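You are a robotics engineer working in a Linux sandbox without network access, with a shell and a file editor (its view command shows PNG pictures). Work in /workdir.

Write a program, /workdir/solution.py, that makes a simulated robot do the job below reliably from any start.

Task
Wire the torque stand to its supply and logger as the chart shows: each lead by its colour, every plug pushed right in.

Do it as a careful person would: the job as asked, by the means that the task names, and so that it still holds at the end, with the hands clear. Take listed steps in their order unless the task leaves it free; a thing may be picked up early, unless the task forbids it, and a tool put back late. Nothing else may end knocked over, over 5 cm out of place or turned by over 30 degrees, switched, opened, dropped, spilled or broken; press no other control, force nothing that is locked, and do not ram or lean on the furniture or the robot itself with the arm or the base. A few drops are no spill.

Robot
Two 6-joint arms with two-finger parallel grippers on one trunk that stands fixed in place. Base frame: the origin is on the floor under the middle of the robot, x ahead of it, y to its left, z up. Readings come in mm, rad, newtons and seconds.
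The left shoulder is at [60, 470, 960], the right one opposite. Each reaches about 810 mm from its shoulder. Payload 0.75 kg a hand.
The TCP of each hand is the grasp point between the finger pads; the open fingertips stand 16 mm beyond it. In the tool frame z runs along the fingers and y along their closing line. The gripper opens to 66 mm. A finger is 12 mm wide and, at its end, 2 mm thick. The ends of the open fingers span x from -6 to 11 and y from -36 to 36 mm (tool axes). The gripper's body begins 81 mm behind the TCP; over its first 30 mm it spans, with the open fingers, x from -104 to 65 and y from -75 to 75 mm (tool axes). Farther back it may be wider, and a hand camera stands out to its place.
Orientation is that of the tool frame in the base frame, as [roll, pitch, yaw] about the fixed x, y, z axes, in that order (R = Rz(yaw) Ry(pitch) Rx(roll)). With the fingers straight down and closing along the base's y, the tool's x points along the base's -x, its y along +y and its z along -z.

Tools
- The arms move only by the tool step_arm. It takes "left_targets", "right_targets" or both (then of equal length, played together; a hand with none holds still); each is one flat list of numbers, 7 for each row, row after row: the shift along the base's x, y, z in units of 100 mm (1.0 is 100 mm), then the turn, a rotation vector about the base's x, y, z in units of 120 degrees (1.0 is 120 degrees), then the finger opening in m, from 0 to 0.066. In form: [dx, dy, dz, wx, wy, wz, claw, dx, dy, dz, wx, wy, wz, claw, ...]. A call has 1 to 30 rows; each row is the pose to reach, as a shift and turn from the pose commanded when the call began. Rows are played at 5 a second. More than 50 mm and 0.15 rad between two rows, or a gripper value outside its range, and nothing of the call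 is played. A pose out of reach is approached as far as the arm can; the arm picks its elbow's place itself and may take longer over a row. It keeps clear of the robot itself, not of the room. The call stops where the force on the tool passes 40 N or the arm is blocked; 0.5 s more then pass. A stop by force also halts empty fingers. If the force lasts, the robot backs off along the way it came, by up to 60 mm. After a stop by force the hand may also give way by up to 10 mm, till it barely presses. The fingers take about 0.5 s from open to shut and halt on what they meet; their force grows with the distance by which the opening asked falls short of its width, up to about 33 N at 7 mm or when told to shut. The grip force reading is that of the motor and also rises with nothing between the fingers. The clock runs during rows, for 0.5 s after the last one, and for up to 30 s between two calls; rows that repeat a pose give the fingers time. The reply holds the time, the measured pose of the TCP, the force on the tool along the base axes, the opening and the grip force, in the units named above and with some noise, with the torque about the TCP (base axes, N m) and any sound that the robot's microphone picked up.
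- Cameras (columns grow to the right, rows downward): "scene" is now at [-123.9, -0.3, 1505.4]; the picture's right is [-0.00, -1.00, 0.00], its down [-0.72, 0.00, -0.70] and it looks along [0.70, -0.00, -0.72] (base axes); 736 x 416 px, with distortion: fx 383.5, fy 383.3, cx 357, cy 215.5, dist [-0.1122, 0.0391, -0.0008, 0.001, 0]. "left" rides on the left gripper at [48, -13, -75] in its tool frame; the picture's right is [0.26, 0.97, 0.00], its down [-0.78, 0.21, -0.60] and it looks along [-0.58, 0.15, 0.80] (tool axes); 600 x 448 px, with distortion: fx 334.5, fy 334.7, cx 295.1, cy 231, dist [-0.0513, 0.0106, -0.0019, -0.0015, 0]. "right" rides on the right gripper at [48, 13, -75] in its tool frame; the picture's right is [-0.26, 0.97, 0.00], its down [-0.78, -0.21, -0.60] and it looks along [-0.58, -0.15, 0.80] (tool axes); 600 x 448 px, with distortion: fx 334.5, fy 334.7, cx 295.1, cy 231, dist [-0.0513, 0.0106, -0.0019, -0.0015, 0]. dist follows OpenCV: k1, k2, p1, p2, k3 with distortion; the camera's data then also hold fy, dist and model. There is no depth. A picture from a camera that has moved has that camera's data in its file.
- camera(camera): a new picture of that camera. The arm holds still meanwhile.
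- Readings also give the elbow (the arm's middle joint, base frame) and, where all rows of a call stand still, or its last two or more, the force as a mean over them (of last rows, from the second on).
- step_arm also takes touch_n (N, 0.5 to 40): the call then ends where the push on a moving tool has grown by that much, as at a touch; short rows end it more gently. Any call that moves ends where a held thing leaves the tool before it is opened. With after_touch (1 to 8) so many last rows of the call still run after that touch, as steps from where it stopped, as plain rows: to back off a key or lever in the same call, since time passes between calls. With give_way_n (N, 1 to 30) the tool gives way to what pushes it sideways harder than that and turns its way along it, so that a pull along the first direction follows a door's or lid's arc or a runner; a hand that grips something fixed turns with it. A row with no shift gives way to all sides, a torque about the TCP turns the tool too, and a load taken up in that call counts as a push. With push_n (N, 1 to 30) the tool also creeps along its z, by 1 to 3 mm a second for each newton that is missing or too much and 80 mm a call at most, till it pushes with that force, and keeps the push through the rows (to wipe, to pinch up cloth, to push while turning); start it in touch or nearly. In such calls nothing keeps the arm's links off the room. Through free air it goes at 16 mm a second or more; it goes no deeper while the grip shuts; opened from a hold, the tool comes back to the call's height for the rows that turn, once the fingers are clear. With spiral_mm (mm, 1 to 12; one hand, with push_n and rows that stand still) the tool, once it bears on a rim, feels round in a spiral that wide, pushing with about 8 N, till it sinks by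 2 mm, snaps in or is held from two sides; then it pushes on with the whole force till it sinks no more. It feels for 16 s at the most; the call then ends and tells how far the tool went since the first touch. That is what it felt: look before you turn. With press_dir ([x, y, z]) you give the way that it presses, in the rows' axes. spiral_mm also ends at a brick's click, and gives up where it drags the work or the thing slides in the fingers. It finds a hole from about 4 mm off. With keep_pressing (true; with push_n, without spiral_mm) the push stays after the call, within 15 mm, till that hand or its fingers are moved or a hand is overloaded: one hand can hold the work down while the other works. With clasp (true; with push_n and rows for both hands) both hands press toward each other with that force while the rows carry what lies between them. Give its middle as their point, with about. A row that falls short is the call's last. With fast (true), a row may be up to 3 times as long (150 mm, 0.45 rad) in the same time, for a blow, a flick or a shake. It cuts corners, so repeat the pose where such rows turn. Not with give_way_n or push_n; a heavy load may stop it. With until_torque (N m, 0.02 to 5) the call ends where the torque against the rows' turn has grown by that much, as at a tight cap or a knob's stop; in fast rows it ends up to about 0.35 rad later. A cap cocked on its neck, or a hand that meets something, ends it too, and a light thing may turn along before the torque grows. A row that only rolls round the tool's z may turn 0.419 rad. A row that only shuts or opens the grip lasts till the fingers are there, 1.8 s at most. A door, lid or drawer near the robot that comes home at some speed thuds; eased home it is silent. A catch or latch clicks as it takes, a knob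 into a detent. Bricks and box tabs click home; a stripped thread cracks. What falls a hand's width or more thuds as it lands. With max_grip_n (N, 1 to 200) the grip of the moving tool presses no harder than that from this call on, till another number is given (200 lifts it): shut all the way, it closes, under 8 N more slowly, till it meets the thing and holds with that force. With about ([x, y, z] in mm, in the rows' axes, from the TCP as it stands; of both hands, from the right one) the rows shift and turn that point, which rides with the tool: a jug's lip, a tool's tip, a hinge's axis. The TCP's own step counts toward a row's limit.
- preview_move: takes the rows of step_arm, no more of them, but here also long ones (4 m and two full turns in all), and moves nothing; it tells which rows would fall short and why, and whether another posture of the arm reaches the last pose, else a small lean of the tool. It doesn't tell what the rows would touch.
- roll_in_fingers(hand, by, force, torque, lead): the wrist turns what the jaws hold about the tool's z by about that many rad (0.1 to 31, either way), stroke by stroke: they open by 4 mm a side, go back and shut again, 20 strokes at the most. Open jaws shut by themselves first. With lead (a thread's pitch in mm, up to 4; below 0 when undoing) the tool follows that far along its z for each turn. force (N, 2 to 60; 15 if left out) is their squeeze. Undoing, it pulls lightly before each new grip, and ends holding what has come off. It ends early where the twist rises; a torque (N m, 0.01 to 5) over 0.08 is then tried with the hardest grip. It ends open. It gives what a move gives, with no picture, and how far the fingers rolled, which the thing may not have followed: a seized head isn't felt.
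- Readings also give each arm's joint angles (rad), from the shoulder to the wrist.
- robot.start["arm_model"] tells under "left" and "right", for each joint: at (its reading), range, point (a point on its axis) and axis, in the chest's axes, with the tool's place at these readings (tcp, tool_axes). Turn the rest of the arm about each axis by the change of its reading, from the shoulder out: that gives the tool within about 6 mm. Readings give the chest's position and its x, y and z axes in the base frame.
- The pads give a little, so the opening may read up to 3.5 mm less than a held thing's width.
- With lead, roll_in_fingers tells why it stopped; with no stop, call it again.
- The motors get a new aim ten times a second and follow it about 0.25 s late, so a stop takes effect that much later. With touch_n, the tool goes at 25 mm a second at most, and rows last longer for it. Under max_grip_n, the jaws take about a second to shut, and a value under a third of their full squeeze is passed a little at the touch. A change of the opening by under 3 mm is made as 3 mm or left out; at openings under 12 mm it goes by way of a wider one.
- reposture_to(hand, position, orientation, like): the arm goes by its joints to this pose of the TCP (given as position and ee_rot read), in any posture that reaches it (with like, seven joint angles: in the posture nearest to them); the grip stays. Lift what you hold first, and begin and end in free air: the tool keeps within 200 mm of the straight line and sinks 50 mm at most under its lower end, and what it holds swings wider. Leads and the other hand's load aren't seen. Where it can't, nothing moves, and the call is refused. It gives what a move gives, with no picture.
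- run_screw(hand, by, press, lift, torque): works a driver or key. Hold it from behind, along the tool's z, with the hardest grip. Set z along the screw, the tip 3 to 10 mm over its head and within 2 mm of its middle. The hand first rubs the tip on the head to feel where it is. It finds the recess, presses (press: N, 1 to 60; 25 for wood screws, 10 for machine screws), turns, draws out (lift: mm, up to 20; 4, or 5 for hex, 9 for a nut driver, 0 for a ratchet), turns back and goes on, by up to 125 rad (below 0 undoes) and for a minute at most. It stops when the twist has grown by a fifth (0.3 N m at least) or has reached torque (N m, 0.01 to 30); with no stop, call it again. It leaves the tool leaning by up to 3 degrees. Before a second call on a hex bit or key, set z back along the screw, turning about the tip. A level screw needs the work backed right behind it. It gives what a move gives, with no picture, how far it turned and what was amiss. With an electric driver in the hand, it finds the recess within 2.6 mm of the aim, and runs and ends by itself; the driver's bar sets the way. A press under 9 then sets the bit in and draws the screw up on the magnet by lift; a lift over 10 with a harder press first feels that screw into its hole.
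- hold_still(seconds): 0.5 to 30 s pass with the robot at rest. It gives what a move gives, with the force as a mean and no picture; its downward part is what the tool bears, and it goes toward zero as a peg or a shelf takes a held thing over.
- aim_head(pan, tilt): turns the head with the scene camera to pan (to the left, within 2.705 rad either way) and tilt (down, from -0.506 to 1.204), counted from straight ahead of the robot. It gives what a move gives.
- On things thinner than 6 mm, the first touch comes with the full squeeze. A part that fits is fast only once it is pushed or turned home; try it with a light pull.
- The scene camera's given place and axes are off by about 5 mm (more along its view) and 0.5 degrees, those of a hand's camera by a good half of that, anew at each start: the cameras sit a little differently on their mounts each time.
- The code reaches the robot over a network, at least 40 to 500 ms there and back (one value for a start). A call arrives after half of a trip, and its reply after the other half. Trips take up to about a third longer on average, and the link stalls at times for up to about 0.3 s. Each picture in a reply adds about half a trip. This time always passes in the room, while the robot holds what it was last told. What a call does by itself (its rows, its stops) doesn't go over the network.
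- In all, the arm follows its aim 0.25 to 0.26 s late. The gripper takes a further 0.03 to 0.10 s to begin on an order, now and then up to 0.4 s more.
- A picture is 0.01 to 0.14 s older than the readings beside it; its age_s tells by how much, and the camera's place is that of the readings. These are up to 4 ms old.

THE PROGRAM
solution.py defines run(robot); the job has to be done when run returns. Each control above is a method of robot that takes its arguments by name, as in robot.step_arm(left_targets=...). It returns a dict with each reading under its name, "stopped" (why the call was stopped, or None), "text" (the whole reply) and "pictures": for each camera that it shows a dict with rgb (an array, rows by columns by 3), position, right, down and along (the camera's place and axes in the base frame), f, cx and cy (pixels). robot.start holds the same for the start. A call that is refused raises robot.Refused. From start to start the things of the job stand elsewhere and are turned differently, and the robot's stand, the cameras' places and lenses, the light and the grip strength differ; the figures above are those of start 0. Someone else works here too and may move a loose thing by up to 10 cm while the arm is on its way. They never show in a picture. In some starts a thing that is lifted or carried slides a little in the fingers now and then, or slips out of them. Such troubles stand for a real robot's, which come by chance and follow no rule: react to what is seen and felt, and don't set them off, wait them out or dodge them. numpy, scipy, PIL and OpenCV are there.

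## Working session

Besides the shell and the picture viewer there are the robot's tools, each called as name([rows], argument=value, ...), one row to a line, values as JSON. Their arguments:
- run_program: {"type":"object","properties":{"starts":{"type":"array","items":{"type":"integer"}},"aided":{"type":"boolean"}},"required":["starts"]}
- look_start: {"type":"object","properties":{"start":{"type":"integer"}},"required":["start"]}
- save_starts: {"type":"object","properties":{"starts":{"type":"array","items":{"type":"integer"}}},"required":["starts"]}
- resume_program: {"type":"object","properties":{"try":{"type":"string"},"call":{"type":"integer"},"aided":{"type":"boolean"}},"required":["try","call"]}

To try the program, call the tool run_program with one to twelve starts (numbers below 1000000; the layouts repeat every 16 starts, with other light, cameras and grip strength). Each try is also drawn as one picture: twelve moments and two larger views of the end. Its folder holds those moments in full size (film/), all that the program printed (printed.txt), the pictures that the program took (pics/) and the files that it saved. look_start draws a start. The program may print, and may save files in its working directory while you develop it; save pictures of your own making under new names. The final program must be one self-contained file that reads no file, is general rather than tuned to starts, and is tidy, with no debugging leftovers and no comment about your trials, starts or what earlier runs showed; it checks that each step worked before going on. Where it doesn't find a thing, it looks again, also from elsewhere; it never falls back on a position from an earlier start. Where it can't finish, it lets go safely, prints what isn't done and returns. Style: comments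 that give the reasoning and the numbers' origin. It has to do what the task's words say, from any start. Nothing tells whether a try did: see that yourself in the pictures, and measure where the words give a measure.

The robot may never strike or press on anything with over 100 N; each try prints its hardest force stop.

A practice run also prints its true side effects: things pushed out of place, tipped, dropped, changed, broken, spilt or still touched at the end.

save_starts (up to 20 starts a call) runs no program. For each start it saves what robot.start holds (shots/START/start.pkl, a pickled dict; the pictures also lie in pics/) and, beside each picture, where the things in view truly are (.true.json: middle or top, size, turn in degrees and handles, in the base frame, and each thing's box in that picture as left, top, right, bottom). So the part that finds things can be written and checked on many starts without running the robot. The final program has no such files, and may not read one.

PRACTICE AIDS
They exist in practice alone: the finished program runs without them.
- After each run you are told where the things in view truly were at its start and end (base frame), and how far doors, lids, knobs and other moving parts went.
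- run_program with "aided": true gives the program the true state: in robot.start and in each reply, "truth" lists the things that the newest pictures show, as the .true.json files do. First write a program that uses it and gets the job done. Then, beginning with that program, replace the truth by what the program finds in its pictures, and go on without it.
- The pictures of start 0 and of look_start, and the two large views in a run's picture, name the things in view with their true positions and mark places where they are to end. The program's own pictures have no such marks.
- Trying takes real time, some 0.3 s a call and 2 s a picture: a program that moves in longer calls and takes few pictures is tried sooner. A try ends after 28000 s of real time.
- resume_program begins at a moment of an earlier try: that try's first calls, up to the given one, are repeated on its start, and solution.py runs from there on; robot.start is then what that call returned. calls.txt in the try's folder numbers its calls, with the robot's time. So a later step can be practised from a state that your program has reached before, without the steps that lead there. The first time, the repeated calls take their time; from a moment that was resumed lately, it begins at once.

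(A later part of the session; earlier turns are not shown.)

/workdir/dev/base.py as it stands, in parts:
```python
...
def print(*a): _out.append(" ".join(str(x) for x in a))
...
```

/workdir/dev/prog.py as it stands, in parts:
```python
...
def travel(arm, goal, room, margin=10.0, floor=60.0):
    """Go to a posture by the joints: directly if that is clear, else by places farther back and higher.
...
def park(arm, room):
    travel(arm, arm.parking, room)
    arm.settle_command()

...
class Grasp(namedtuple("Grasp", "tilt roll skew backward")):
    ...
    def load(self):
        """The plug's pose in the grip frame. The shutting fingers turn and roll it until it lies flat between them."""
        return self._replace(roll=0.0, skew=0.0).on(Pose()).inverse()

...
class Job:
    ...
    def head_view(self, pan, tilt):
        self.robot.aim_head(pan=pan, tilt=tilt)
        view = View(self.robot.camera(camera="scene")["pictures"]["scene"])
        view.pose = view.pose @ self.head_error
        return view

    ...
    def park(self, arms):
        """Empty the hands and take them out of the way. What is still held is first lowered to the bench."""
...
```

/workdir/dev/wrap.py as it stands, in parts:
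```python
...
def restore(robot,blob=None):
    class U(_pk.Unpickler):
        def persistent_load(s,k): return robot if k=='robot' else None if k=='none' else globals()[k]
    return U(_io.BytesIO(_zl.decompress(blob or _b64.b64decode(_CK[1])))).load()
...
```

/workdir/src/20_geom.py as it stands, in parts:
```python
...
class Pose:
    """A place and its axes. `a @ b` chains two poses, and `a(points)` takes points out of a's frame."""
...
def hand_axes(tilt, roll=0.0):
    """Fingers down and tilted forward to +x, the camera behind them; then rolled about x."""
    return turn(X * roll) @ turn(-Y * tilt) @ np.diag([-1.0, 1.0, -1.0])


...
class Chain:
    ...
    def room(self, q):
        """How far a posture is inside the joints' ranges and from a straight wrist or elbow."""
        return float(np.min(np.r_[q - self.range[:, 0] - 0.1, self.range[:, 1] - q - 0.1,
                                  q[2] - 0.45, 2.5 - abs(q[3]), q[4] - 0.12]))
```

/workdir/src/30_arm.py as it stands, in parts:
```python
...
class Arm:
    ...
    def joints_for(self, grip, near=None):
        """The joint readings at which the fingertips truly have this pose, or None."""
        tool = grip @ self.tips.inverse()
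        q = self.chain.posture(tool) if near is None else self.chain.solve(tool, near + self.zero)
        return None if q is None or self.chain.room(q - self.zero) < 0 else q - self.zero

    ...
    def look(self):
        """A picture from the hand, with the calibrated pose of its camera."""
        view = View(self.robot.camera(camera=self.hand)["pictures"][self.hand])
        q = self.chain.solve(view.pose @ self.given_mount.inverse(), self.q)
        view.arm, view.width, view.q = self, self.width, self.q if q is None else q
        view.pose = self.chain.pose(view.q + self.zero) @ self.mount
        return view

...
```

```bash
cd /workdir; cat src/70_plugs.py src/75_cords.py src/80_plan.py
```

```text
# ---------------------------------------------------------------- seeing plugs

# A plug's frame lies in the middle of its body's front face, with x along the pin. The body is an
# octagon, and a cone leads from it to the cord. The sizes were fitted to close pictures.
BODY_WIDTH, BODY_LENGTH, PLUG_LENGTH = 13.0, 27.0, 39.5
CONE_RADII = (4.4, 2.8)
CORD_RADIUS = 2.0
PINS = {"red": (10.0, 2.0), "blue": (10.0, 2.0),              # length and radius
        "black": (14.0, 1.3), "yellow": (14.0, 1.3), "white": (14.0, 1.3)}


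def prism(sides, *rings):
    """The corners of a body of rings (x, radius) round the x axis, with a flat side down."""
    angles = (np.arange(sides) + 0.5) * 2 * np.pi / sides
    return np.array([(x, radius * np.sin(a), radius * np.cos(a)) for x, radius in rings for a in angles])


def plug_pieces(colour):
    """Body, cone, pin and the first stretch of cord."""
    corner, (length, radius) = BODY_WIDTH / 2 / np.cos(np.pi / 8), PINS[colour]
    thinner = 0.3 * (colour == "black")         # as it looks against the mat
    return [prism(8, (0, corner), (-BODY_LENGTH, corner - thinner)),
            prism(24, (-BODY_LENGTH, CONE_RADII[0] - thinner), (-PLUG_LENGTH, CONE_RADII[1] - thinner)),
            prism(16, (0, radius), (length - 1, radius), (length, radius - 1)),
            prism(12, (-PLUG_LENGTH, CORD_RADIUS + 0.2), (-PLUG_LENGTH - 12, CORD_RADIUS + 1))]


def finger_pieces(opening):
    """The last 36 mm of the left and the right finger in the grip frame, as fitted to their outlines."""
    finger = np.array([(-5, 0, 0), (5, 0, 0), (-5, 1.64, 0), (5, 1.64, 0),
                       (-17, 3.27, -36), (-17, 3.67, -36), (12.4, 3.67, -36), (12.4, 17.1, -36)])
    return [(finger + Y * opening / 2) * [1, side, 1] for side in (1, -1)]


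def ramp(value, low, high):
    return np.clip((value - low) / (high - low), 0, 1)


def greenness(rgb):
    """How much a colour looks like the bench's mat, from 0 to 1."""
    r, g, b = np.moveaxis(rgb + 4, -1, 0)
    return ramp(g / r, 1.15, 1.35) * ramp(g / b, 1.03, 1.15)


def likeness(rgb, colour, mat):
    """How much each pixel looks like a plug of this colour, from 0 to 1; `mat` is the mat's brightness."""
    r, g, b = np.moveaxis(rgb + 6, -1, 0)
    top, least = np.maximum(np.maximum(r, g), b), np.minimum(np.minimum(r, g), b)
    if colour == "red":
        return ramp(r / np.maximum(g, b), 1.3, 2.0)
    if colour == "blue":
        return ramp(b / r, 1.4, 2.0) * ramp(b / g, 1.05, 1.35)
    if colour == "yellow":
        return ramp(g / b, 1.6, 2.3) * ramp(r / g, 0.8, 1.0) * ramp(g / r, 0.5, 0.65)
    if colour == "white":
        return ramp(least / top, 0.6, 0.75) * ramp(top / mat, 0.6, 0.9)
    return (1 - greenness(rgb)) * ramp(least / top, 0.45, 0.6) * (1 - ramp(top / mat, 0.6, 0.9))


def mat_brightness(view):
    green = view.rgb[::4, ::4][greenness(view.rgb[::4, ::4]) > 0.9]
    return float(np.percentile(green[:, 1], 65)) if len(green) > 50 else 110.0


def inside(pixels, corners, margin):
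    """Which pixels lie within `margin` of the convex hull of some corners."""
    hull = cv2.convexHull(np.float32(corners))
    return np.array([cv2.pointPolygonTest(hull, (float(x), float(y)), True) > -margin for x, y in pixels], bool)


def outline(view, pieces, used, covers=(), gap=2.0):
    """Points along the joint outline of convex pieces.

    Gives each point as weights of all the pieces' corners, and its outward normal in the picture.
    `covers` are further pieces that may hide the outline.
    """
    corners = [view.project(piece) for piece in list(pieces) + list(covers)]
    first = np.cumsum([0] + [len(piece) for piece in pieces])
    weights, normals = [], []
    for k in used:
        a = cv2.convexHull(np.float32(corners[k]), returnPoints=False).ravel()
        b = np.roll(a, -1)
        edges = corners[k][b] - corners[k][a]
        lengths = np.linalg.norm(edges, axis=1) + 1e-9
        ends = np.cumsum(lengths)
        along = np.arange(gap / 2, ends[-1], gap)
        edge = np.searchsorted(ends, along)
        part = 1 - (ends[edge] - along) / lengths[edge]
        pixels = corners[k][a[edge]] + part[:, None] * edges[edge]
        free = np.ones(len(along), bool)
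        for m, other in enumerate(corners):
            if m != k:
                free &= ~inside(pixels, other, 2.0)
        weight = np.zeros((len(along), first[-1]))
        weight[np.arange(len(along)), first[k] + a[edge]] = 1 - part
        weight[np.arange(len(along)), first[k] + b[edge]] = part
        normal = edges[edge, ::-1] * [1, -1] / lengths[edge, None]
        normal *= np.sign(((pixels - corners[k].mean(0)) * normal).sum(1))[:, None]
        weights.append(weight[free])
        normals.append(normal[free])
    return np.vstack(weights), np.vstack(normals)


def find_edges(view, pixels, normals, reach, belongs):
    """Where along each normal a thing ends, to a fraction of a pixel; nan where no such edge shows.

    `belongs` tells of colours how much they look like the thing.
    """
    if not len(pixels):
        return np.zeros(0)
    steps = np.arange(-reach - 3, reach + 3.01, 0.5)
    profile = view.sample(pixels[:, None] + steps[:, None] * normals[:, None])
    windows = np.lib.stride_tricks.sliding_window_view(np.nan_to_num(profile), 13, axis=1)
    own, beyond = windows[..., :3].mean(-1), windows[..., -3:].mean(-1)
    # The best place is where the thing's colour ends and the colour changes fastest.
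    drop = belongs(own) - belongs(beyond)
    change = np.linalg.norm(windows[..., 4] - windows[..., 8], axis=-1)
    best = (ramp(drop, 0.2, 0.6) * change * (1 - 0.3 * (steps[6:-6] / reach) ** 2)).argmax(1)
    pick = np.arange(len(pixels)), best
    contrast = own[pick] - beyond[pick]
    # A blurred edge mixes two colours: summing the thing's share over the window tells where it lies.
    share = np.einsum("ncs,nc->ns", windows[pick] - beyond[pick][..., None], contrast)
    share /= (contrast ** 2).sum(1)[:, None] + 1e-6
    offset = (share[:, 2:-2].sum(1) - 4.5) / 2
    good = ((drop[pick] > 0.35) & (np.linalg.norm(contrast, axis=1) > 14) & (np.abs(offset) < 1)
            & np.isfinite(profile).all((1, 2)))
    return np.where(good, steps[6:-6][best] + offset, np.nan)


Fit = namedtuple("Fit", "pose share")


def fit_outline(view, pieces, used, belongs, pose, spread, covers, reaches, keep_range):
    """Refine a pose until the pieces' outline lies on the picture's edges.

    `spread` is how far the pose may be off, as three shifts and three turns in its own axes. The outline
    tells the distance only by its size, and dark things look thin; `keep_range` leaves the distance as it is.
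    Gives the pose and the share of the outline that was found there.
    """
    corners, spread, values = np.vstack(pieces), np.array(spread, float), np.zeros(6)
    middle = pieces[0].mean(0)
    ray = middle - pose.inverse()(view.pose.p)
    farther = np.r_[ray, np.cross(middle, ray)] / norm(ray) * spread
    prior = np.eye(6) + keep_range * np.outer(farther, farther) / 0.1 ** 2
    for reach in reaches:
        now = pose @ nudge(values * spread)
        weights, normals = outline(view, [now(piece) for piece in pieces], used, covers)
        points = weights @ corners
        pixels = view.project(now(points))
        found = find_edges(view, pixels, normals, reach, belongs)
        ok = np.isfinite(found)
        if ok.sum() < 12:
            return Fit(pose, 0.0)
        edges = pixels[ok] + found[ok, None] * normals[ok]

        def misses(values):
            return ((view.project((pose @ nudge(values * spread))(points[ok])) - edges) * normals[ok]).sum(1)

        for _ in range(6):
            miss = misses(values)
            J = np.array([(misses(values + step) - miss) / 1e-3 for step in np.eye(6) * 1e-3]).T
            # Neighbouring points err alike, so each counts as if it were a pixel off; far ones count less.
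            weight = 1 / (1 + (miss / (0.25 * reach)) ** 2)
            values = values - np.linalg.solve((J.T * weight) @ J + prior, (J.T * weight) @ miss + prior @ values)
    share = np.sum(np.abs(misses(values)) < 0.8) / len(pixels)
    return Fit(pose @ nudge(values * spread), float(share))


def fingers_in(view):
    return [view.arm.grip(view.q)(piece) for piece in finger_pieces(view.width)]


def fit_plug(view, colour, pose, spread, held=False, reaches=(8, 4, 2, 1.5), keep_range=False):
    mat = mat_brightness(view)

    def plastic(rgb):
        return likeness(rgb, colour, mat)

    # Of a held plug, only the finger on the camera's side hides a part.
    covers = fingers_in(view)
    if held:
        covers = [covers[int(view.arm.mount.p[1] < 0)]]
    # The pin mirrors its surroundings, so only body and cone are fitted.
    return fit_outline(view, plug_pieces(colour), (0, 1), plastic, pose, spread, covers, reaches, keep_range)


# What speaks for a plug at a place, as (x, y, weight) in its frame: its colour on body, cone and cord,
# and none of it beside and ahead. Seen at a slant the body looks wider, hence the room round it.
PLUG_PATTERN = np.array(
    [(x, y, 1 / 12) for x in (-3, -10, -17, -24) for y in (-4, 0, 4)] + [(x, 0, 0.1) for x in (-33, -40, -48)]
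    + [(x, side * y, -0.09) for x, y in ((-3, 12), (-13, 12), (-24, 12), (-38, 8), (-48, 8)) for side in (1, -1)]
    + [(x, y, -0.1) for x, y in ((10, 5), (10, -5), (14, 0), (21, 0), (27, 0))])

# How each colour differs from the mat in the head's pictures, in units of the mat's green.
FAR_COLOURS = {"red": (1.6, -0.6, -0.35), "blue": (-0.12, -0.18, 1.05),
               "yellow": (2.2, 1.35, -0.15), "white": (1.9, 1.45, 1.7)}

Sighting = namedtuple("Sighting", "pose score")


def against_mat(view):
    """The mat's colour round each pixel, and how the pixel differs from that in units of its green; nan off the mat."""
    green = np.float32(greenness(view.rgb) > 0.9)
    cover = cv2.GaussianBlur(green, (0, 0), 7)[..., None] + 1e-4
    mat = cv2.GaussianBlur(view.rgb * green[..., None], (0, 0), 7) / cover + 1
    return mat, np.where(cover > 0.15, (view.rgb - mat) / mat[..., 1:2], np.nan)


def far_likeness(view, colour):
    """The share of a plug's colour in each pixel, and of a pin's glint. From the head both mix with the mat."""
    mat, change = against_mat(view)
    shares, agreements, contrast = {}, {}, np.linalg.norm(change, axis=2) + 1e-3
    for which, difference in FAR_COLOURS.items():
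        wanted = np.minimum(difference, np.maximum(235 - mat, 20) / mat[..., 1:2])      # bright things saturate
        size = np.linalg.norm(wanted, axis=2)
        shares[which] = (change * wanted).sum(2) / size ** 2
        agreements[which] = shares[which] * size / contrast
    best = np.max(list(agreements.values()), 0)
    if colour == "black":
        # A thin cord or a shadow is dark too, but keeps some of the mat's green.
        lost = 1 - (view.rgb[..., 1] - view.rgb[..., 0]) / np.maximum(mat[..., 1] - mat[..., 0], 1)
        share = (ramp(lost, 0.35, 0.9) * ramp(-change[..., 1], 0.1, 0.3) * (1 - ramp(change[..., 0], 0.15, 0.35))
                 * (1 - ramp(change[..., 2] / contrast, 0.0, 0.3)))
    else:
        share = np.clip(shares[colour], 0, 1.1) * ramp(best, 0.8, 0.93) * (agreements[colour] == best)
    glint = ramp(np.minimum(change[..., 0], change[..., 2] + 0.1), 0.05, 0.5)
    return np.float32(share), np.float32(glint)


def search_plugs(view, chance, places, height, glint=None):
    """The likeliest plugs at some places on a level plane, best first. `chance` is the picture's likeness."""
    places = np.c_[places, np.full(len(places), height)]
    likely = view.sample(view.project(places), chance) > 0.45
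    places = places[likely][::1 + likely.sum() // 2500]
    if not len(places):
        return []

    def seen(image, spots, yaw, unknown):
        spots = np.c_[np.add(spots, [BODY_LENGTH / 2, 0]), np.zeros(len(spots))] @ turn(Z * yaw).T
        return np.nan_to_num(view.sample(view.project(places[:, None] + spots), image), nan=unknown)

    yaws = np.radians(np.arange(-180, 180, 6))
    scores = np.array([seen(chance, PLUG_PATTERN[:, :2], yaw, 0.4) @ PLUG_PATTERN[:, 2] for yaw in yaws])
    if glint is not None:
        scores += [0.4 * np.maximum(seen(glint, [(8, 0), (11, 0), (9, 7), (9, -7)], yaw, 0) @ [0.5, 0.5, -0.5, -0.5], 0)
                   for yaw in yaws]
    score, yaw, found = scores.max(0), yaws[scores.argmax(0)], []
    while len(found) < 5 and score.max() > 0.3:
        i = score.argmax()
        found.append(Sighting(flat_pose(*places[i], yaw[i]) @ Pose((BODY_LENGTH / 2, 0, 0)), float(score[i])))
        score[block_distance(found[-1].pose.inverse()(places), (-40, 0, 0), (5, 0, 0)) < 12] = 0
    return found


# The mat from the bench's front edge to the panels, and what the boxes don't hide from the head at their sides.
STRIP = grid(np.arange(-BENCH_FRONT, 190, 2.0), np.arange(15 - BENCH_SIDE, BENCH_SIDE - 15, 2.0))
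STRIP = STRIP[STRIP[:, 0] < np.maximum(-12, 1.2 * (np.abs(STRIP[:, 1]) - 372))]


def plugs_from_head(view, colour, room):
    """The plugs of a colour that lie on the mat."""
    chance, glint = far_likeness(view, colour)
    for name in CHART[colour]:
        if name in room.filled:
            corners = view.project(room.socket(name)(np.vstack(plug_pieces(colour))))
            cv2.fillConvexPoly(chance, np.int32(cv2.convexHull(np.float32(corners)) + 0.5), 0.0)
    places = room.row(np.c_[STRIP, np.zeros(len(STRIP))])
    if colour == "black":
        # The robot's base plate is as dark as this plug, and may hide the bench's edge.
        eye = view.pose.p
        places = places[eye[0] + (places[:, 0] - eye[0]) * (eye[2] - PLATE_TOP) / (eye[2] - room.bench) > PLATE_FRONT]
    return search_plugs(view, chance, places[:, :2], room.bench + BODY_WIDTH / 2, glint if colour == "black" else None)


def near_likeness(view, colour):
    """A hand picture's likeness to a colour. What the fingers hide is unknown; they fan out of the picture."""
    chance = np.float32(likeness(view.rgb, colour, mat_brightness(view)))
    for piece in fingers_in(view):
        corners = view.project(piece)
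        cv2.fillConvexPoly(chance, np.int32(cv2.convexHull(np.float32(
            np.vstack([corners, 4 * corners[4:] - 3 * corners[:4].mean(0)])))), np.nan)
    return chance


def fit_lying(view, colour, pose, error):
    """Fit a plug on the bench. Black merges with its own shadow, so its outline says nothing of its height."""
    spread = [error, error, 0.6 * error, 0.2, 0.01 if colour == "black" else 0.06, 0.035 * error]
    return fit_plug(view, colour, pose, spread, reaches=(12, 8, 4, 2, 1.5)[error < 3:], keep_range=colour == "black")


def plug_from_hand(view, colour, near, radius, bench):
    """The pose of the plug nearest to a place, or None if there is none within some distance."""
    places = grid(*[np.arange(-radius, radius + 1, 1.75)] * 2)
    places = places[np.linalg.norm(places, axis=1) <= radius] + near[:2]
    found = []
    for seen in search_plugs(view, near_likeness(view, colour), places, bench + BODY_WIDTH / 2)[:3]:
        fit = fit_lying(view, colour, seen.pose, 4)
        if seen.score > 0.55 and fit.share > 0.15 and seen.score + fit.share > 1.15:
            found.append(lying(fit.pose, view, bench))
    return min(found, key=lambda plug: norm(body_middle(plug)[:2] - near[:2]), default=None)


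def body_middle(plug):
    return plug((-BODY_LENGTH / 2, 0, 0))


def lying(plug, view, bench):
    """A fitted plug, level and at the bench's distance; only one that is clearly higher lies on a cord."""
    middle, height = body_middle(plug), bench + BODY_WIDTH / 2
    if middle[2] < height + 1.8:
        middle = middle + (middle - view.pose.p) * (height - middle[2]) / (middle[2] - view.pose.p[2])
    return flat_pose(*middle, plug.yaw) @ Pose((BODY_LENGTH / 2, 0, 0))


# ---------------------------------------------------------------- seeing cords


def cord_likenesses(view):
    """For each lead an image that is over 1 where the head sees it.

    A cord is under two pixels wide, and the camera smears its hue more than its brightness, so these are judged apart.
    """
    r, g, b = np.moveaxis(np.float32(against_mat(view)[1]), -1, 0)
    bluer, redder = b - g, r - g
    grey = np.abs(bluer - 0.5 * redder) < 0.17
    return {"blue": (bluer - 0.5 * redder) / 0.25, "red": (redder - 1.7 * np.abs(bluer)) / 0.33,
            "yellow": -bluer / 0.22, "white": grey * b / 0.4, "black": grey * (redder > 0.1) * -g / 0.25}


def cord_from_head(view, colour, row):
    """The places on the bench where the head sees a lead, and the lengths of the short steps between them."""
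    images = cord_likenesses(view)
    places = row(np.c_[STRIP, np.full(len(STRIP), CORD_RADIUS)])[STRIP[:, 0] > 8 - BENCH_FRONT]
    places = places[view.sample(view.project(places), images[colour]) > 1][::2]
    if len(places) < 10:
        raise Trouble(f"the {colour} lead is not to be seen")
    lengths = cdist(places, places)
    # A longer step is only taken where the cord may be hidden: under another lead, or beyond the bench's edge.
    a, b = np.nonzero((lengths < 32) | ((minimum_spanning_tree(lengths).toarray() > 0) & (lengths < 140)))
    middles = (places[a] + places[b]) / 2
    good = ((lengths[a, b] < 14) | (view.sample(view.project(middles), np.max(list(images.values()), 0)) > 0.8)
            | (row.inverse()(middles)[:, 0] < 20 - BENCH_FRONT))
    steps = csr_matrix((lengths[a, b][good], (a[good], b[good])), shape=lengths.shape)
    return places, steps.maximum(steps.T)


def along_cord(places, steps, *starts):
    """How far each place is along the cord from the nearest of some starts; -1 where there is no way."""
    lengths = dijkstra(steps, indices=cKDTree(places[:, :2]).query([start[:2] for start in starts])[1]).min(0)
    return np.where(np.isfinite(lengths), lengths, -1.0)


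def cord_spot(middle, direction, bench):
    """The pose of a plug whose grip would be at this place of a cord."""
    return flat_pose(*middle[:2], bench + BODY_WIDTH / 2, np.arctan2(direction[1], direction[0])) @ Pose(GRIP_AT * X)


def spot_among(places, aim, reach, toward, bench):
    """The spot on a cord that is seen at some places, from those within reach of one of them."""
    near = places[np.linalg.norm(places - aim, axis=1) < reach, :2]
    direction = np.linalg.svd(near - near.mean(0), full_matrices=False)[2][0]
    return cord_spot(near.mean(0), direction if direction @ toward[:2] > 0 else -direction, bench)


def cord_from_hand(view, colour, spot, bench):
    """A spot on a cord near where the head saw it, and clear of the other leads."""
    aim = spot(-GRIP_AT * X)[:2]
    places = grid(*[np.arange(-45, 46, 1.0)] * 2) + aim
    pixels = view.project(np.c_[places, np.full(len(places), bench + CORD_RADIUS)])
    seen = {which: view.sample(pixels, near_likeness(view, which)) > 0.6 for which in CHART}
    own = seen.pop(colour)
    if own.sum() < 40:
        raise Trouble(f"no {colour} cord where one was seen")
    space = cKDTree(places[np.any(list(seen.values()), 0) & ~own]).query(places[own])[0]
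    best = places[own][(np.linalg.norm(places[own] - aim, axis=1) - 3 * np.minimum(space, 12)).argmin()]
    return spot_among(places[own], best, 11, spot.R[:, 0], bench)


# ---------------------------------------------------------------- choosing grasps

GRIP_AT = 13.0              # the fingers take the body this far behind its front face
WIDE = 0.027                # an opening that lets the camera see the plug, and clears a neighbour 38 mm away
NARROW = 0.021              # 4 mm to spare on each side, and no room for a cord
SLIT = 0.015                # 5 mm to spare on each side of a cord
HOVER = 65.0                # the first look at a plug is from this far back along the fingers
STAND_OFF = 45.0            # with its pin this far from the panel, a held plug shows against the mat


class Grasp(namedtuple("Grasp", "tilt roll skew backward")):
    """How the hand leans and turns as it takes a lying plug. Unless backward, the pin points away from the camera."""

    def on(self, plug, opening=BODY_WIDTH):
        """The grip's pose, with the lowest corner of the fingertips 0.5 mm over the bench."""
        tilt, roll = self.tilt, self.roll
        corner = 5 * abs(np.sin(tilt)) * np.cos(roll) + (opening / 2 + 1.6) * abs(np.sin(roll))
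        depth = (BODY_WIDTH / 2 - 0.5 - corner) / (np.cos(tilt) * np.cos(roll))
        axes = turn(Z * (self.skew + np.pi * self.backward)) @ hand_axes(tilt, roll)
        return plug @ Pose((-GRIP_AT, 0, 0), axes) @ Pose((0, 0, depth))

    @property
    def load(self):
        """The plug's pose in the grip frame. The shutting fingers turn and roll it until it lies flat between them."""
        return self._replace(roll=0.0, skew=0.0).on(Pose()).inverse()

    @property
    def cost(self):
        return 4 * self.roll ** 2 + abs(self.roll) + 1.5 * abs(self.skew) + abs(self.tilt - 0.38) + 0.2 * self.backward


def grasps_of(*choices):
    return sorted((Grasp(*choice) for choice in product(*choices)), key=lambda grasp: grasp.cost)


# To plug in, the hand has to lean back from the panel by 0.28 at least. To shift a plug, any lean will do.
ROLLS, SKEWS = (0.0, 0.15, -0.15, 0.3, -0.3), (0.0, 0.2, -0.2, 0.4, -0.4)
PLUGGING_GRASPS = grasps_of((0.3, 0.38, 0.48), ROLLS, SKEWS, [False])
SHIFTING_GRASPS = grasps_of((0.38, 0.15, -0.1, 0.58), ROLLS + (0.45, -0.45), (0.0, 0.4, -0.4), (False, True))
# A cord is so low that only upright fingers get far enough down its sides.
CORD_GRASPS = sorted(grasps_of((0.0, 0.15, -0.15, 0.3, -0.3, 0.45), ROLLS[:3], (0.0, 0.4, -0.4), (False, True)),
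                     key=lambda grasp: abs(grasp.tilt) + 2.5 * abs(grasp.roll) + abs(grasp.skew) + 0.1 * grasp.backward)


def ease(arm, grips, room, opening, but=None):
    """How far the arm stays from its joints' limits through these poses; None where it can't take them."""
    points, q, least = hand_points(opening), None, np.inf
    if any(room.clearance(grip(points), but) < 3 for grip in grips):
        return None
    for grip in grips:
        q = arm.joints_for(grip, q)
        if q is None:
            return None
        least = min(least, arm.chain.room(q))
    return least


def can_take(arm, grip, room):
    grips = [grip @ Pose((0, 0, -back)) for back in (0, HOVER / 2, HOVER)]
    return (ease(arm, grips, room, WIDE * 1000) or 0) > 0.04


def best_grasp(arm, plug, grasps, room):
    return next((grasp for grasp in grasps if can_take(arm, grasp.on(plug), room)), None)


def cord_grip(arm, spot, route, room, like=None):
    """The best grip on a cord from which the arm can go a route, or None. Each step of it moves the first pose."""
    for grasp in CORD_GRASPS:
        grip = grasp.on(spot, 2 * CORD_RADIUS)
        if like is None or grip.R[:, 0] @ like.R[:, 0] > 0:
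            grips = [grip] + [move @ grip for move in route]
            if can_take(arm, grip, room) and (ease(arm, grips, room, WIDE * 1000) or 0) > 0.04:
                return grip
    return None


def pin_at(socket, depth, colour, roll):
    """The pose of a plug whose pin is this deep in a socket."""
    return socket @ Pose((depth - PINS[colour][0], 0, 0), turn(X * roll))


def roll_to_plug(arm, load, colour, name, room):
    """The turn about the pin with which the arm most easily puts a held plug into a socket, or None."""
    scores = {}
    for roll in (0.0, 0.2, -0.2, 0.4, -0.4):
        grips = [pin_at(room.socket(name), depth, colour, roll) @ load.inverse()
                 for depth in (PINS[colour][0], -STAND_OFF / 2, -STAND_OFF)]
        spare = ease(arm, grips, room, BODY_WIDTH, but=name)
        if spare is not None and spare > 0.04:
            scores[roll] = min(spare, 0.25) - 0.2 * abs(roll)
    return max(scores, key=scores.get, default=None)


def clutter(view, points, hidden=()):
    """The share of some places (the last but one axis) that don't look like bare mat, apart from `hidden` pieces."""
    busy = np.float32(1 - greenness(cv2.GaussianBlur(view.rgb, (0, 0), 0.8)))
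    for piece in hidden:
        hull = np.int32(cv2.convexHull(np.float32(view.project(piece))))
        cv2.fillConvexPoly(busy, hull, 0.0)
        cv2.polylines(busy, [hull], True, 0.0, 7)
    return np.nan_to_num(view.sample(view.project(points), busy), nan=0.3).mean(-1)
```

```bash
cd /workdir; cat dev/a.py; cat dev/build.py; python3 -c "
import pickle
d=pickle.load(open('runs/038_start105/cks.pkl','rb')); print(list(d.keys()))"; sed -n 548,562p runs/038_start105/calls.txt | cut -c1-150
```

```text
def run(robot):
    job=restore(robot); job.fetches=Counter(); room=job.room
    job.attempt(partial(job.review,'SUPPLY OUT 2'))
    job.park(job.arms)
import sys, glob, re, pickle, base64
# build.py [dev files...] [run:call] -> solution.py;   lines ending in "#DEV" are dropped from the final file
parts=sorted(glob.glob('/workdir/src/*.py'))
txt=''.join(open(p).read() for p in parts).rstrip()+'\n'
open('/workdir/dev/prog.py','w').write(txt+'\ndef note(*a): pass\ndef checkpoint(*a): pass\n')
args=sys.argv[1:]; ck=''
if args==['final']: open('/workdir/solution.py','w').write(''.join(l for l in txt.splitlines(True) if not l.rstrip().endswith('#DEV')))
elif args:
    if ':' in args[-1]:
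        run,n=args.pop().split(':'); C=pickle.load(open(f'/workdir/runs/{run}/cks.pkl','rb'))
        if int(n) not in C: sys.exit('checkpoints: %s'%sorted(C))
        ck='_CK=(%d,%r)\n'%(int(n),base64.b64encode(C[int(n)]))
    open('/workdir/solution.py','w').write(txt+'\n'+ck+''.join(open('/workdir/dev/'+f).read()+'\n' for f in [a for a in args if a!='dev']+['wrap.py']))
[62, 77, 92, 108, 123, 135, 166, 178, 186, 198, 225, 237, 268, 280, 310, 322, 351, 363, 394, 409, 421, 453, 465, 494, 509, 521, 554, 562, 568, 576, 582, 588, 594, 602, 608, 614, 620, 638, 652]
548 1166.4 s step_arm
549 1168.1 s step_arm
550 1170.1 s step_arm
551 1171.7 s step_arm
552 1172.0 s camera
553 1179.2 s step_arm
554 1180.3 s reposture_to
555 1181.8 s aim_head
556 1182.1 s camera
557 1190.9 s step_arm
558 1193.2 s step_arm
559 1193.5 s camera
560 1200.6 s step_arm
561 1203.1 s step_arm
562 1204.1 s reposture_to
```

View /workdir/runs/038_start105/film.png

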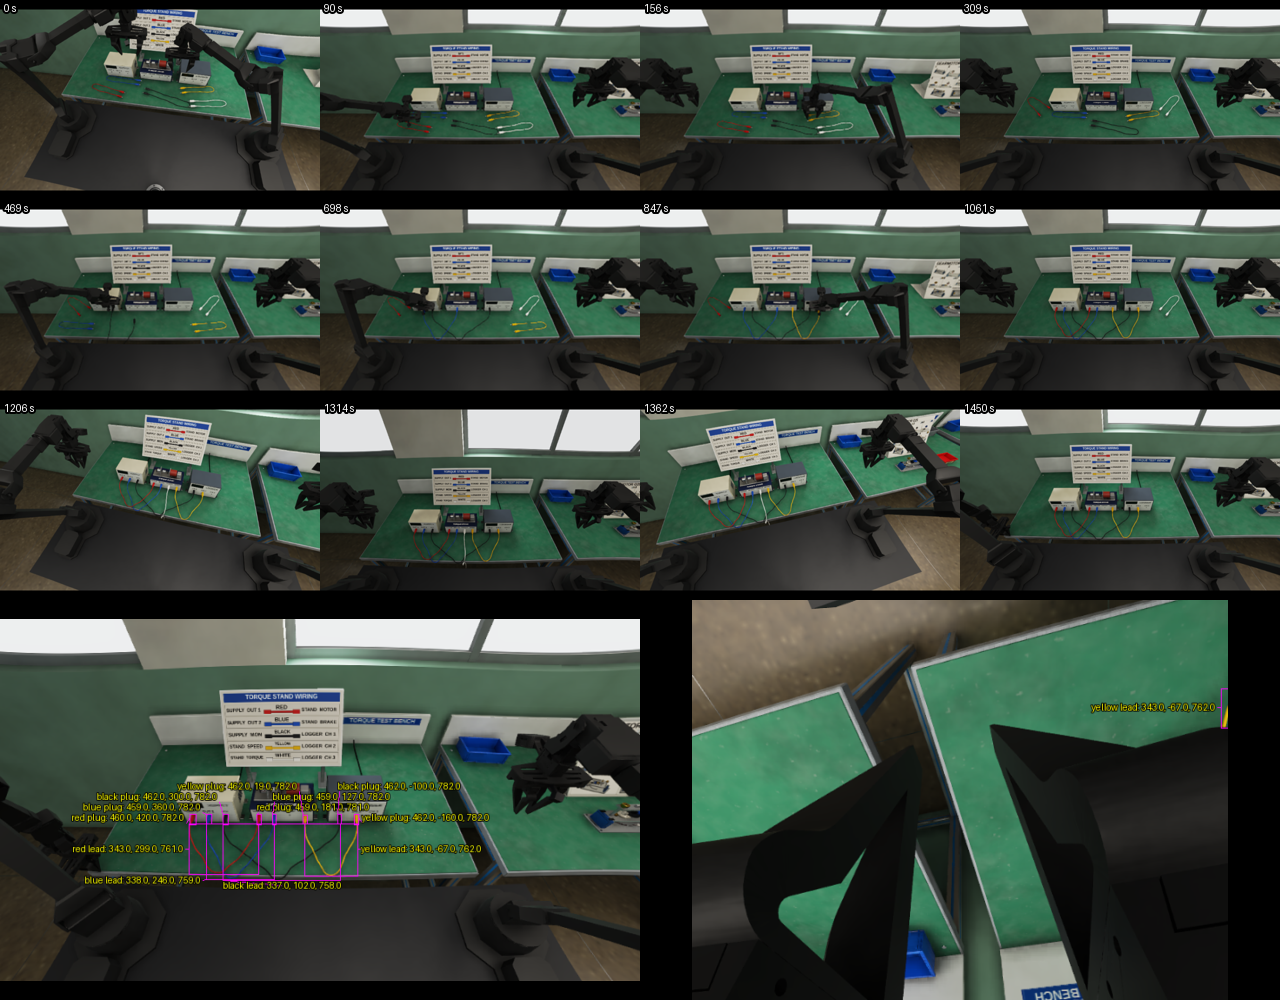

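```bash
cd /workdir; cat src/30_arm.py src/45_clear.py src/10_head.py
```

```text
# ---------------------------------------------------------------- the arms

OPEN = 0.066                # finger openings, in m as the robot takes them
SHUT = 0.0

# Friction holds a joint until its command is this far past it: the first row for moving backward, the second
# for moving forward. At the shoulder both grow with the weight's lever, in mm. Fitted to the readings of free moves.
SLACK = np.array([[-2.6, -12.9, -12.4, -2.5, -3.2, -2.0], [2.6, 5.4, 2.0, 1.5, 2.8, 3.0]]) / 1000
SLACK_BY_LEVER = np.outer([-95.0, -28.6], np.eye(6)[1]) / 1e6
STIFFNESS = np.array([150, 310, 390, 70, 165, 70]) * 1000.0         # N mm per rad beyond that, from pushes on a panel


class Arm:
    """One arm, steered by its joints. Its `grip` frame has the tool's axes and lies between the fingertips' ends."""

    def __init__(self, robot, hand):
        self.robot, self.hand = robot, hand
        self.side = 1 if hand == "left" else -1
        self.chain = Chain(robot.start, hand)
        self.claw = OPEN
        self.load = None            # the pose of a held plug in the grip frame
        self.sounds = ""
        self.take_in(robot.start)
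        self.command = self.read_pose
        self.slack_error = np.zeros((2, 6))         # learnt from this arm's own moves
        self.given_mount = self.read_pose.inverse() @ View(robot.start["pictures"][hand]).pose
        # What the calibration finds: the joints' zero errors, the camera's place and the fingertips' place.
        self.zero = np.zeros(6)
        self.mount = self.given_mount
        self.tips = Pose((4.0, 0.0, 16.0))

    def take_in(self, reply):
        hand = self.hand
        self.reply = reply
        angles = reply[hand + "_ee_rot"]
        self.read_pose = Pose(reply[hand + "_position"], Rotation.from_euler("xyz", angles).as_matrix())
        # The pose is given more finely than the joint angles, so these are worked out from it.
        coarse = np.array(reply[hand + "_joint angles"])[Chain.USED]
        fine = self.chain.solve(self.read_pose, coarse)
        self.q = fine if fine is not None and np.abs(fine - coarse).max() < 0.03 else coarse
        self.width = reply[hand + "_width"]
        self.sounds += reply.get("heard", "")
        self.force = np.array(reply.get(hand + "_mean force", reply[hand + "_ft_force"]), float)

    def grip(self, q=None):
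        return self.chain.pose((self.q if q is None else q) + self.zero) @ self.tips

    def joints_for(self, grip, near=None):
        """The joint readings at which the fingertips truly have this pose, or None."""
        tool = grip @ self.tips.inverse()
        q = self.chain.posture(tool) if near is None else self.chain.solve(tool, near + self.zero)
        return None if q is None or self.chain.room(q - self.zero) < 0 else q - self.zero

    def joints_beside(self, q, shift):
        """A posture with the fingertips shifted, or None. A wrist that can't keep the hand's axes keeps its angles."""
        goal = self.grip(q).shifted(shift)
        if (parallel := self.joints_for(goal, q)) is not None:
            return parallel
        for _ in range(6):
            J = self.chain.jacobian(q + self.zero)[1]
            q = q + np.r_[np.linalg.solve(J[:3, :3], goal.p - self.grip(q).p), 0, 0, 0]
        return q if norm(goal.p - self.grip(q).p) < 1 and self.chain.room(q) > -0.05 else None

    def look(self):
        """A picture from the hand, with the calibrated pose of its camera."""
        view = View(self.robot.camera(camera=self.hand)["pictures"][self.hand])
        q = self.chain.solve(view.pose @ self.given_mount.inverse(), self.q)
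        view.arm, view.width, view.q = self, self.width, self.q if q is None else q
        view.pose = self.chain.pose(view.q + self.zero) @ self.mount
        return view

    def play(self, commands, rest=2, pace=0.14, **options):
        """Send joint commands as rows that turn by `pace` at most. In `rest` rows more the arm settles."""
        poses = [self.chain.pose(q) for q in commands] or [self.command]
        poses += poses[-1:] * rest
        while poses:
            # A row may be 50 mm and 0.15 rad long, and a call 30 rows.
            batch, last = [], self.command
            while poses and len(batch) < 30:
                shift, rotation = poses[0].p - last.p, turn_vector(poses[0].R @ last.R.T)
                part = min(1.0, 48 / (norm(shift) + 1e-9), pace / (norm(rotation) + 1e-9))
                last = poses.pop(0) if part == 1 else Pose(last.p + part * shift, turn(part * rotation) @ last.R)
                batch.append(last)
            rows = [np.r_[(pose.p - self.command.p) / 100, turn_vector(pose.R @ self.command.R.T) / np.radians(120),
                          self.claw] for pose in batch]
            targets = [round(float(value), 7) for value in np.concatenate(rows)]
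            self.take_in(self.robot.step_arm(**{self.hand + "_targets": targets}, **options))
            if self.reply["stopped"] or "out of reach" in self.reply["text"]:
                # The robot has then put its command where it holds the hand still.
                self.command = self.chain.pose(self.q + self.lead(self.q, 0))
                return False
            self.command = last
        return True

    def lead(self, q, way):
        """How far a command has to lead each joint: `way` is 1 to move it forward, -1 backward and 0 to leave it be."""
        backward, forward = SLACK + SLACK_BY_LEVER * self.chain.lever(q) + self.slack_error
        return (forward + backward + way * (forward - backward)) / 2

    def move(self, path, learn=True, **options):
        """Go through joint postures. Where the last one is in free air, its error is learnt from."""
        commands, before = [], self.q
        for q in path:
            way = np.clip((q - before) / 0.0007, -1, 1)
            count = int(np.ceil(max(np.abs(q - before).max() / 0.1, 1e-6)))
            commands += [part + self.lead(part, way) for part in np.linspace(before, q, count + 1)[1:]]
            before = q
        began = path[-2] if len(path) > 1 else self.q
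        if not self.play(commands, **options):
            raise Trouble(f"the {self.hand} arm was stopped: {self.reply['stopped'] or 'out of reach'}")
        if learn:
            # A joint that has moved freely rests at the edge of its slack, which shows where that edge is.
            error, moved = path[-1] - self.q, (np.abs(way) == 1) & ((self.q - began) * way > 0.002)
            self.slack_error += 0.1 * np.clip(error, -0.008, 0.008) * moved * [way < 0, way > 0]
            self.slack_error = np.clip(self.slack_error, -0.008, 0.008)
            # The rows are relative, so the robot's command may also have drifted from the one reckoned with here.
            self.command = self.chain.pose(commands[-1] - 0.2 * error)

    def line(self, goal, start=None, step=20.0):
        """The postures along a straight line to a pose of the grip."""
        q = self.q if start is None else start
        here = self.grip(q)
        rotation = turn_vector(goal.R @ here.R.T)
        count = int(np.ceil(max(norm(goal.p - here.p) / step, norm(rotation) / 0.15, 1e-6)))
        path = []
        for part in np.arange(1, count + 1) / count:
            q = self.joints_for(Pose(here.p + part * (goal.p - here.p), turn(part * rotation) @ here.R), q)
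            if q is None:
                raise Trouble(f"the {self.hand} arm does not reach")
            path.append(q)
        return path

    def slide(self, goal, learn=True):
        self.move(self.line(goal), learn)

    def feel(self, goal):
        """Slide slowly, and stop at a touch; tells how far short of the goal the hand is then."""
        try:
            self.move(self.line(goal, step=3.0), learn=False, touch_n=14)
        except Trouble:
            pass
        return norm(self.grip().p - goal.p)

    def press(self, goal, point, force):
        """Hold the grip at a pose while a point that rides with it pushes on something with a force.

        The joints are springs of unlike strength, so a command that simply lies beyond the thing also
        pushes it down. Each joint is therefore wound up by just the torque that this force needs, and by
        the slack in the way that it will move when the thing yields.
        """
        q = self.line(goal)[-1]
        tool, J = self.chain.jacobian(q + self.zero)
        torques = J.T @ np.r_[force, np.cross(point - tool.p, force)]
        way = np.clip(np.linalg.solve(J, np.r_[force / norm(force), 0, 0, 0]) / 0.0003, -1, 1)
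        # The torque for a quick turn would be read as force on the tool.
        return self.play([q + torques / STIFFNESS + self.lead(q, way)], pace=0.015)

    def relax(self):
        """Put each command in the middle of its slack: the hand then stays put when it lets go."""
        self.play([self.q + self.lead(self.q, 0)])

    def set_claw(self, opening):
        self.claw = opening
        self.play([], rest=4)

    @property
    def parking(self):
        """A posture out to the side and up, clear of the bench and of the head's view."""
        return self.chain.posture(Pose((250, 480 * self.side, 1080), hand_axes(0.0)))

    def settle_command(self):
        """At the parking place: name a pose outright, so that the robot's command is known exactly."""
        q = self.parking
        pose = self.chain.pose(q)
        self.take_in(self.robot.reposture_to(
            hand=self.hand, position=pose.p.tolist(), orientation=Rotation.from_matrix(pose.R).as_euler("xyz").tolist(),
            like=np.insert(q, 2, 0).tolist()))
        self.command = pose


# ---------------------------------------------------------------- keeping clear

# The robot keeps its hands off its base plate and shoulders by its readings, so these are drawn 10 mm larger.
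PLATE_FRONT, PLATE_TOP = 183.0, 846.0


def hand_points(opening):
    """Points on the hand's outside, in the grip frame, for a finger opening in mm.

    The figures are those of the robot's description, and for the fingers those of side views from the other hand.
    """
    half = opening / 2
    slabs = [(0, -5, 5, half + 2), (-18, -12, 10, half + 10), (-36, -18, 13, half + 18),           # fingers
             (-70, -29, 22, half + 27),
             (-87, -27, 22, 75), (-127, -27, 22, 75), (-92, -40, 22, 30),                          # rail
             (-82, 28, 52, 36), (-112, 35, 68, 36),                                                # camera
             (-112, -108, -60, 26), (-170, -108, 30, 35)]                                          # bracket
    # No more than 10 mm apart, or a box's corner could come between them.
    return np.array([(x, y, z) for z, x0, x1, wide in slabs
                     for x in np.linspace(x0, x1, (x1 - x0) // 10 + 2)
                     for y in np.linspace(-wide, wide, int(wide / 5) + 2)])


def block_distance(points, low, high):
    """How far each point is outside a block; below 0 inside it."""
    out = np.maximum(np.subtract(low, points), np.subtract(points, high))
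    return np.linalg.norm(np.maximum(out, 0), axis=1) + np.minimum(out.max(1), 0)


class Room:
    """Where the boxes stand and which sockets are filled: all that the hands have to keep clear of."""

    def __init__(self, boxes):
        self.boxes = boxes
        self.filled = {}            # socket: colour

    @property
    def row(self):
        return self.boxes[1]

    @property
    def bench(self):
        return self.row.p[2]

    def socket(self, name):
        box, mark = SOCKETS[name]
        return self.boxes[box] @ Pose(panel_points(BOXES[box].marks[mark])[0])

    def clearance(self, points, but=None):
        """The least distance of some points from the robot's stand, the boxes, the chart and the plugs that are in."""
        mirrored = np.c_[points[:, 0], np.abs(points[:, 1]), points[:, 2]]
        blocks = [(mirrored, (-500, -1, 0), (PLATE_FRONT, 900, PLATE_TOP)),
                  (mirrored, (-500, 370, 0), (165, 570, 1000))]
        for box, pose in zip(BOXES, self.boxes):
            local = pose.inverse()(points)
            blocks += [(local, (0, -box.half_width, -50), (BOX_DEPTH, box.half_width, box.height)),
                       (local, (15, -box.half_width - 14, -50), (120, box.half_width + 14, 5))]       # its screw tabs
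            if box.name == "STAND":
                blocks += [(local, (35, -115, -50), (150, 115, 150)), (local, (150, -330, -50), (400, 330, 500))]
        blocks += [(self.socket(name).inverse()(points), (-48, -7, -14), (0, 7, 7))
                   for name in self.filled if name != but]
        return min(block_distance(*block).min() for block in blocks)


def way_is_clear(arm, postures, room, margin, floor):
    """Whether the hand and its plug keep `margin` from everything and `floor` over the bench between the postures."""
    points = hand_points(max(arm.width, arm.claw * 1000))
    if arm.load is not None:
        points = np.vstack([points, arm.load([(14, 0, 0), (-40, 0, 0)])])
    for a, b in zip(postures, postures[1:]):
        for part in np.linspace(0, 1, int(np.abs(b - a).max() / 0.06) + 3)[1:-1]:
            hand = arm.grip(a + part * (b - a))(points)
            if room.clearance(hand) < margin or hand[:, 2].min() < room.bench + floor:
                return False
    return True


def travel(arm, goal, room, margin=10.0, floor=60.0):
    """Go to a posture by the joints: directly if that is clear, else by places farther back and higher.

    The usual floor keeps the fingers over the cords that hang from the sockets.
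    """

    def withdrawn(q, back, up):
        return arm.joints_beside(q, up * Z - back * room.row.R[:, 0]) if back or up else q

    if goal is None:
        raise Trouble(f"the {arm.hand} arm does not reach")
    for back, up in ((0, 0), (0, 30), (25, 30), (0, 70), (45, 60), (0, 120), (30, 120), (70, 110), (0, 180), (30, 180)):
        between = [withdrawn(q, back, up) for q in (arm.q, goal)]
        if all(q is not None for q in between) and way_is_clear(arm, between, room, margin, floor):
            return arm.move(between + [goal] if back or up else [goal])
    raise Trouble(f"no clear way for the {arm.hand} arm")


def park(arm, room):
    travel(arm, arm.parking, room)
    arm.settle_command()
"""Wire the torque stand to its supply and logger.

The arms' readings are degrees off, and a socket is less than a millimetre wider than its pin. So the
program first calibrates both arms on the lettering of the three panels. It then lays the short leads
aside, so that none gets caught under another, and plugs the leads in one by one. The hand's camera
steers every grasp and insertion, and a plug counts as in once it was heard to snap and is seen against
its panel. Lengths are in mm, angles in rad, forces in N.
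"""
from collections import Counter, namedtuple
from functools import partial
from itertools import product

import cv2
import numpy as np
from scipy.optimize import least_squares
from scipy.sparse import csr_matrix
from scipy.sparse.csgraph import dijkstra, minimum_spanning_tree
from scipy.spatial import cKDTree
from scipy.spatial.distance import cdist
from scipy.spatial.transform import Rotation

# ---------------------------------------------------------------- the things of the job

BENCH_HEIGHT = 740.0        # nominal; the calibration measures it
BENCH_FRONT = 215.0         # from its front edge to the panels
BENCH_SIDE = 645.0          # from either side edge to the stand's middle
SOCKET_HEIGHT = 42.0        # above the bench

# A box's frame stands on the bench under the middle of its panel: x into the box, y left, z up.
# `place` is how far left of the stand it is. `marks` are the centroids of its sockets and letters as
# (right, up from the sockets), surveyed from close pictures to about 0.1 mm.
Box = namedtuple("Box", "name place half_width height marks")
BOXES = (
    Box("SUPPLY", 260.0, 100.0, 113.0, np.array([
        (-60.0, 0.0), (0.0, 0.0), (60.0, 0.0), (-75.53, 20.06), (-64.89, 19.69), (-55.32, 21.39),
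        (-43.21, 19.51), (-15.47, 20.07), (-4.85, 19.7), (4.73, 21.41), (16.86, 19.87), (52.01, 20.04),
        (60.61, 19.99), (68.47, 19.96), (14.24, 52.21), (26.92, 51.9), (62.07, 50.74)])),
    Box("STAND", 0.0, 113.0, 75.0, np.array([
        (-81.0, 0.0), (-27.0, 0.0), (27.0, 0.0), (81.0, 0.0), (-97.08, 20.18), (-88.1, 20.1),
        (-80.28, 21.21), (-72.78, 20.09), (-64.55, 20.39), (-43.74, 20.07), (-35.26, 20.38), (-26.77, 19.77),
        (-18.92, 20.07), (-10.88, 20.08), (7.81, 22.02), (14.96, 21.02), (22.62, 21.3), (30.99, 20.33),
        (38.66, 20.74), (45.58, 21.0), (64.41, 20.05), (72.05, 20.9), (79.93, 20.08), (88.08, 20.09),
        (96.93, 20.12)])),
    Box("LOGGER", -260.0, 100.0, 113.0, np.array([
        (-60.0, 0.0), (0.0, 0.0), (60.0, 0.0), (-72.05, 20.08), (-60.92, 20.08), (-47.5, 19.57),
        (-12.0, 20.1), (-0.81, 20.09), (12.61, 19.92), (48.07, 20.1), (59.27, 20.1), (73.08, 20.03),
        (7.71, 50.76), (22.37, 52.33), (36.39, 52.16), (50.73, 52.15), (63.59, 52.31), (76.94, 52.79)])),
)
BOX_DEPTH = 150.0

# Each socket as its box and its number among that box's marks.
SOCKETS = {
    "SUPPLY OUT 1": (0, 0), "SUPPLY OUT 2": (0, 1), "SUPPLY MON": (0, 2),
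    "STAND MOTOR": (1, 0), "STAND BRAKE": (1, 1), "STAND TORQUE": (1, 2), "STAND SPEED": (1, 3),
    "LOGGER CH 1": (2, 0), "LOGGER CH 2": (2, 1), "LOGGER CH 3": (2, 2),
}

# As printed on the chart behind the stand.
CHART = {
    "red": ("SUPPLY OUT 1", "STAND MOTOR"),
    "blue": ("SUPPLY OUT 2", "STAND BRAKE"),
    "black": ("SUPPLY MON", "LOGGER CH 1"),
    "yellow": ("STAND SPEED", "LOGGER CH 2"),
    "white": ("STAND TORQUE", "LOGGER CH 3"),
}


class Trouble(Exception):
    """A step did not work out; the job goes on from a fresh look."""
```

```bash
cd /workdir; cat dev/wrap.py; cat > dev/a.py <<'E'
def run(robot):
    job=restore(robot); room=job.room
    job.head_view(0,0.85)
    arm=job.arms[1]
    arm.claw=0.05
    for x in (-100,-170):
        travel(arm, arm.joints_for(room.row @ Pose((x,-30,110), hand_axes(0.3))), room, 3)
        arm.look()
    job.park(job.arms)
E
python3 dev/build.py a.py 038_start105:554
```

```text
import pickle as _pk, time as _tm, traceback as _tb, builtins as _bi, io as _io, base64 as _b64, zlib as _zl, copyreg as _cr
_out=[]; _log=[]; _base=[0]; _cks={}
def note(*a): _out.append('[%d] '%(len(_log)-1+_base[0])+" ".join(np.array2string(x,precision=2,suppress_small=True,max_line_width=200) if isinstance(x,np.ndarray) else '%.2f'%x if isinstance(x,(float,np.floating)) else str(x) for x in a))
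class _Enough(BaseException): pass
def print(*a):
    note('PRINT',*a)
    if 'again' not in str(a): _bi.print(*a)
    elif sum('again' in l for l in _out)>=_MAXT: raise _Enough()
_MAXT=globals().get("_MAXT",14)
class _P(_pk.Pickler):
    def persistent_id(s,o):
        if isinstance(o,_Proxy): return 'robot'
        if isinstance(o,type) and globals().get(o.__name__) is o and o.__module__==Pose.__module__: return o.__name__
        if isinstance(o,np.ndarray) and o.size>100000: return 'none'
def checkpoint(job,tag=''):
    f=_io.BytesIO(); _P(f).dump(job); n=len(_log)-1+_base[0]; _cks[n]=_zl.compress(f.getvalue()); _log[-1][2]['ck']=tag
def restore(robot,blob=None):
    class U(_pk.Unpickler):
        def persistent_load(s,k): return robot if k=='robot' else None if k=='none' else globals()[k]
    return U(_io.BytesIO(_zl.decompress(blob or _b64.b64decode(_CK[1])))).load()
class _Proxy:
    def __init__(s, robot): s._r=robot; s.start=robot.start; s.Refused=robot.Refused; _log.append(('start',None,robot.start)); s.last=robot.start
    def __getattr__(s, name):
        def f(**kw):
            if len(_log)>1200: raise _Enough()
            r=getattr(s._r,name)(**kw); s.last=r
            k=dict(r)
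            if k.get('pictures'): k['pictures']={c:{**p,'rgb':None} for c,p in k['pictures'].items()}
            _log.append((name,kw,k))
            if r.get('stopped'): note('STOPPED',r['stopped'][:150])
            for l in r.get('text','').split('\n'):
                if any(w in l for w in ('sound','click','thud','heard','microphone','snap','out of reach')): note('TEXT',l[:200])
            return r
        return f
_run=run
def run(robot):
    t=_tm.time()
    if '_CK' in globals(): _base[0]=_CK[0]
    try: _run(_Proxy(robot))
    except _Enough: _bi.print('dev: stopped after troubles')
    except Exception: note(_tb.format_exc()); _bi.print(_tb.format_exc()[-600:])
    finally:
        note('real',_tm.time()-t,'cpu',_tm.process_time())
        _pk.dump(_log,open('log.pkl','wb')); _pk.dump(_cks,open('cks.pkl','wb')); open('out.txt','w').write('\n'.join(_out)+'\n')
```

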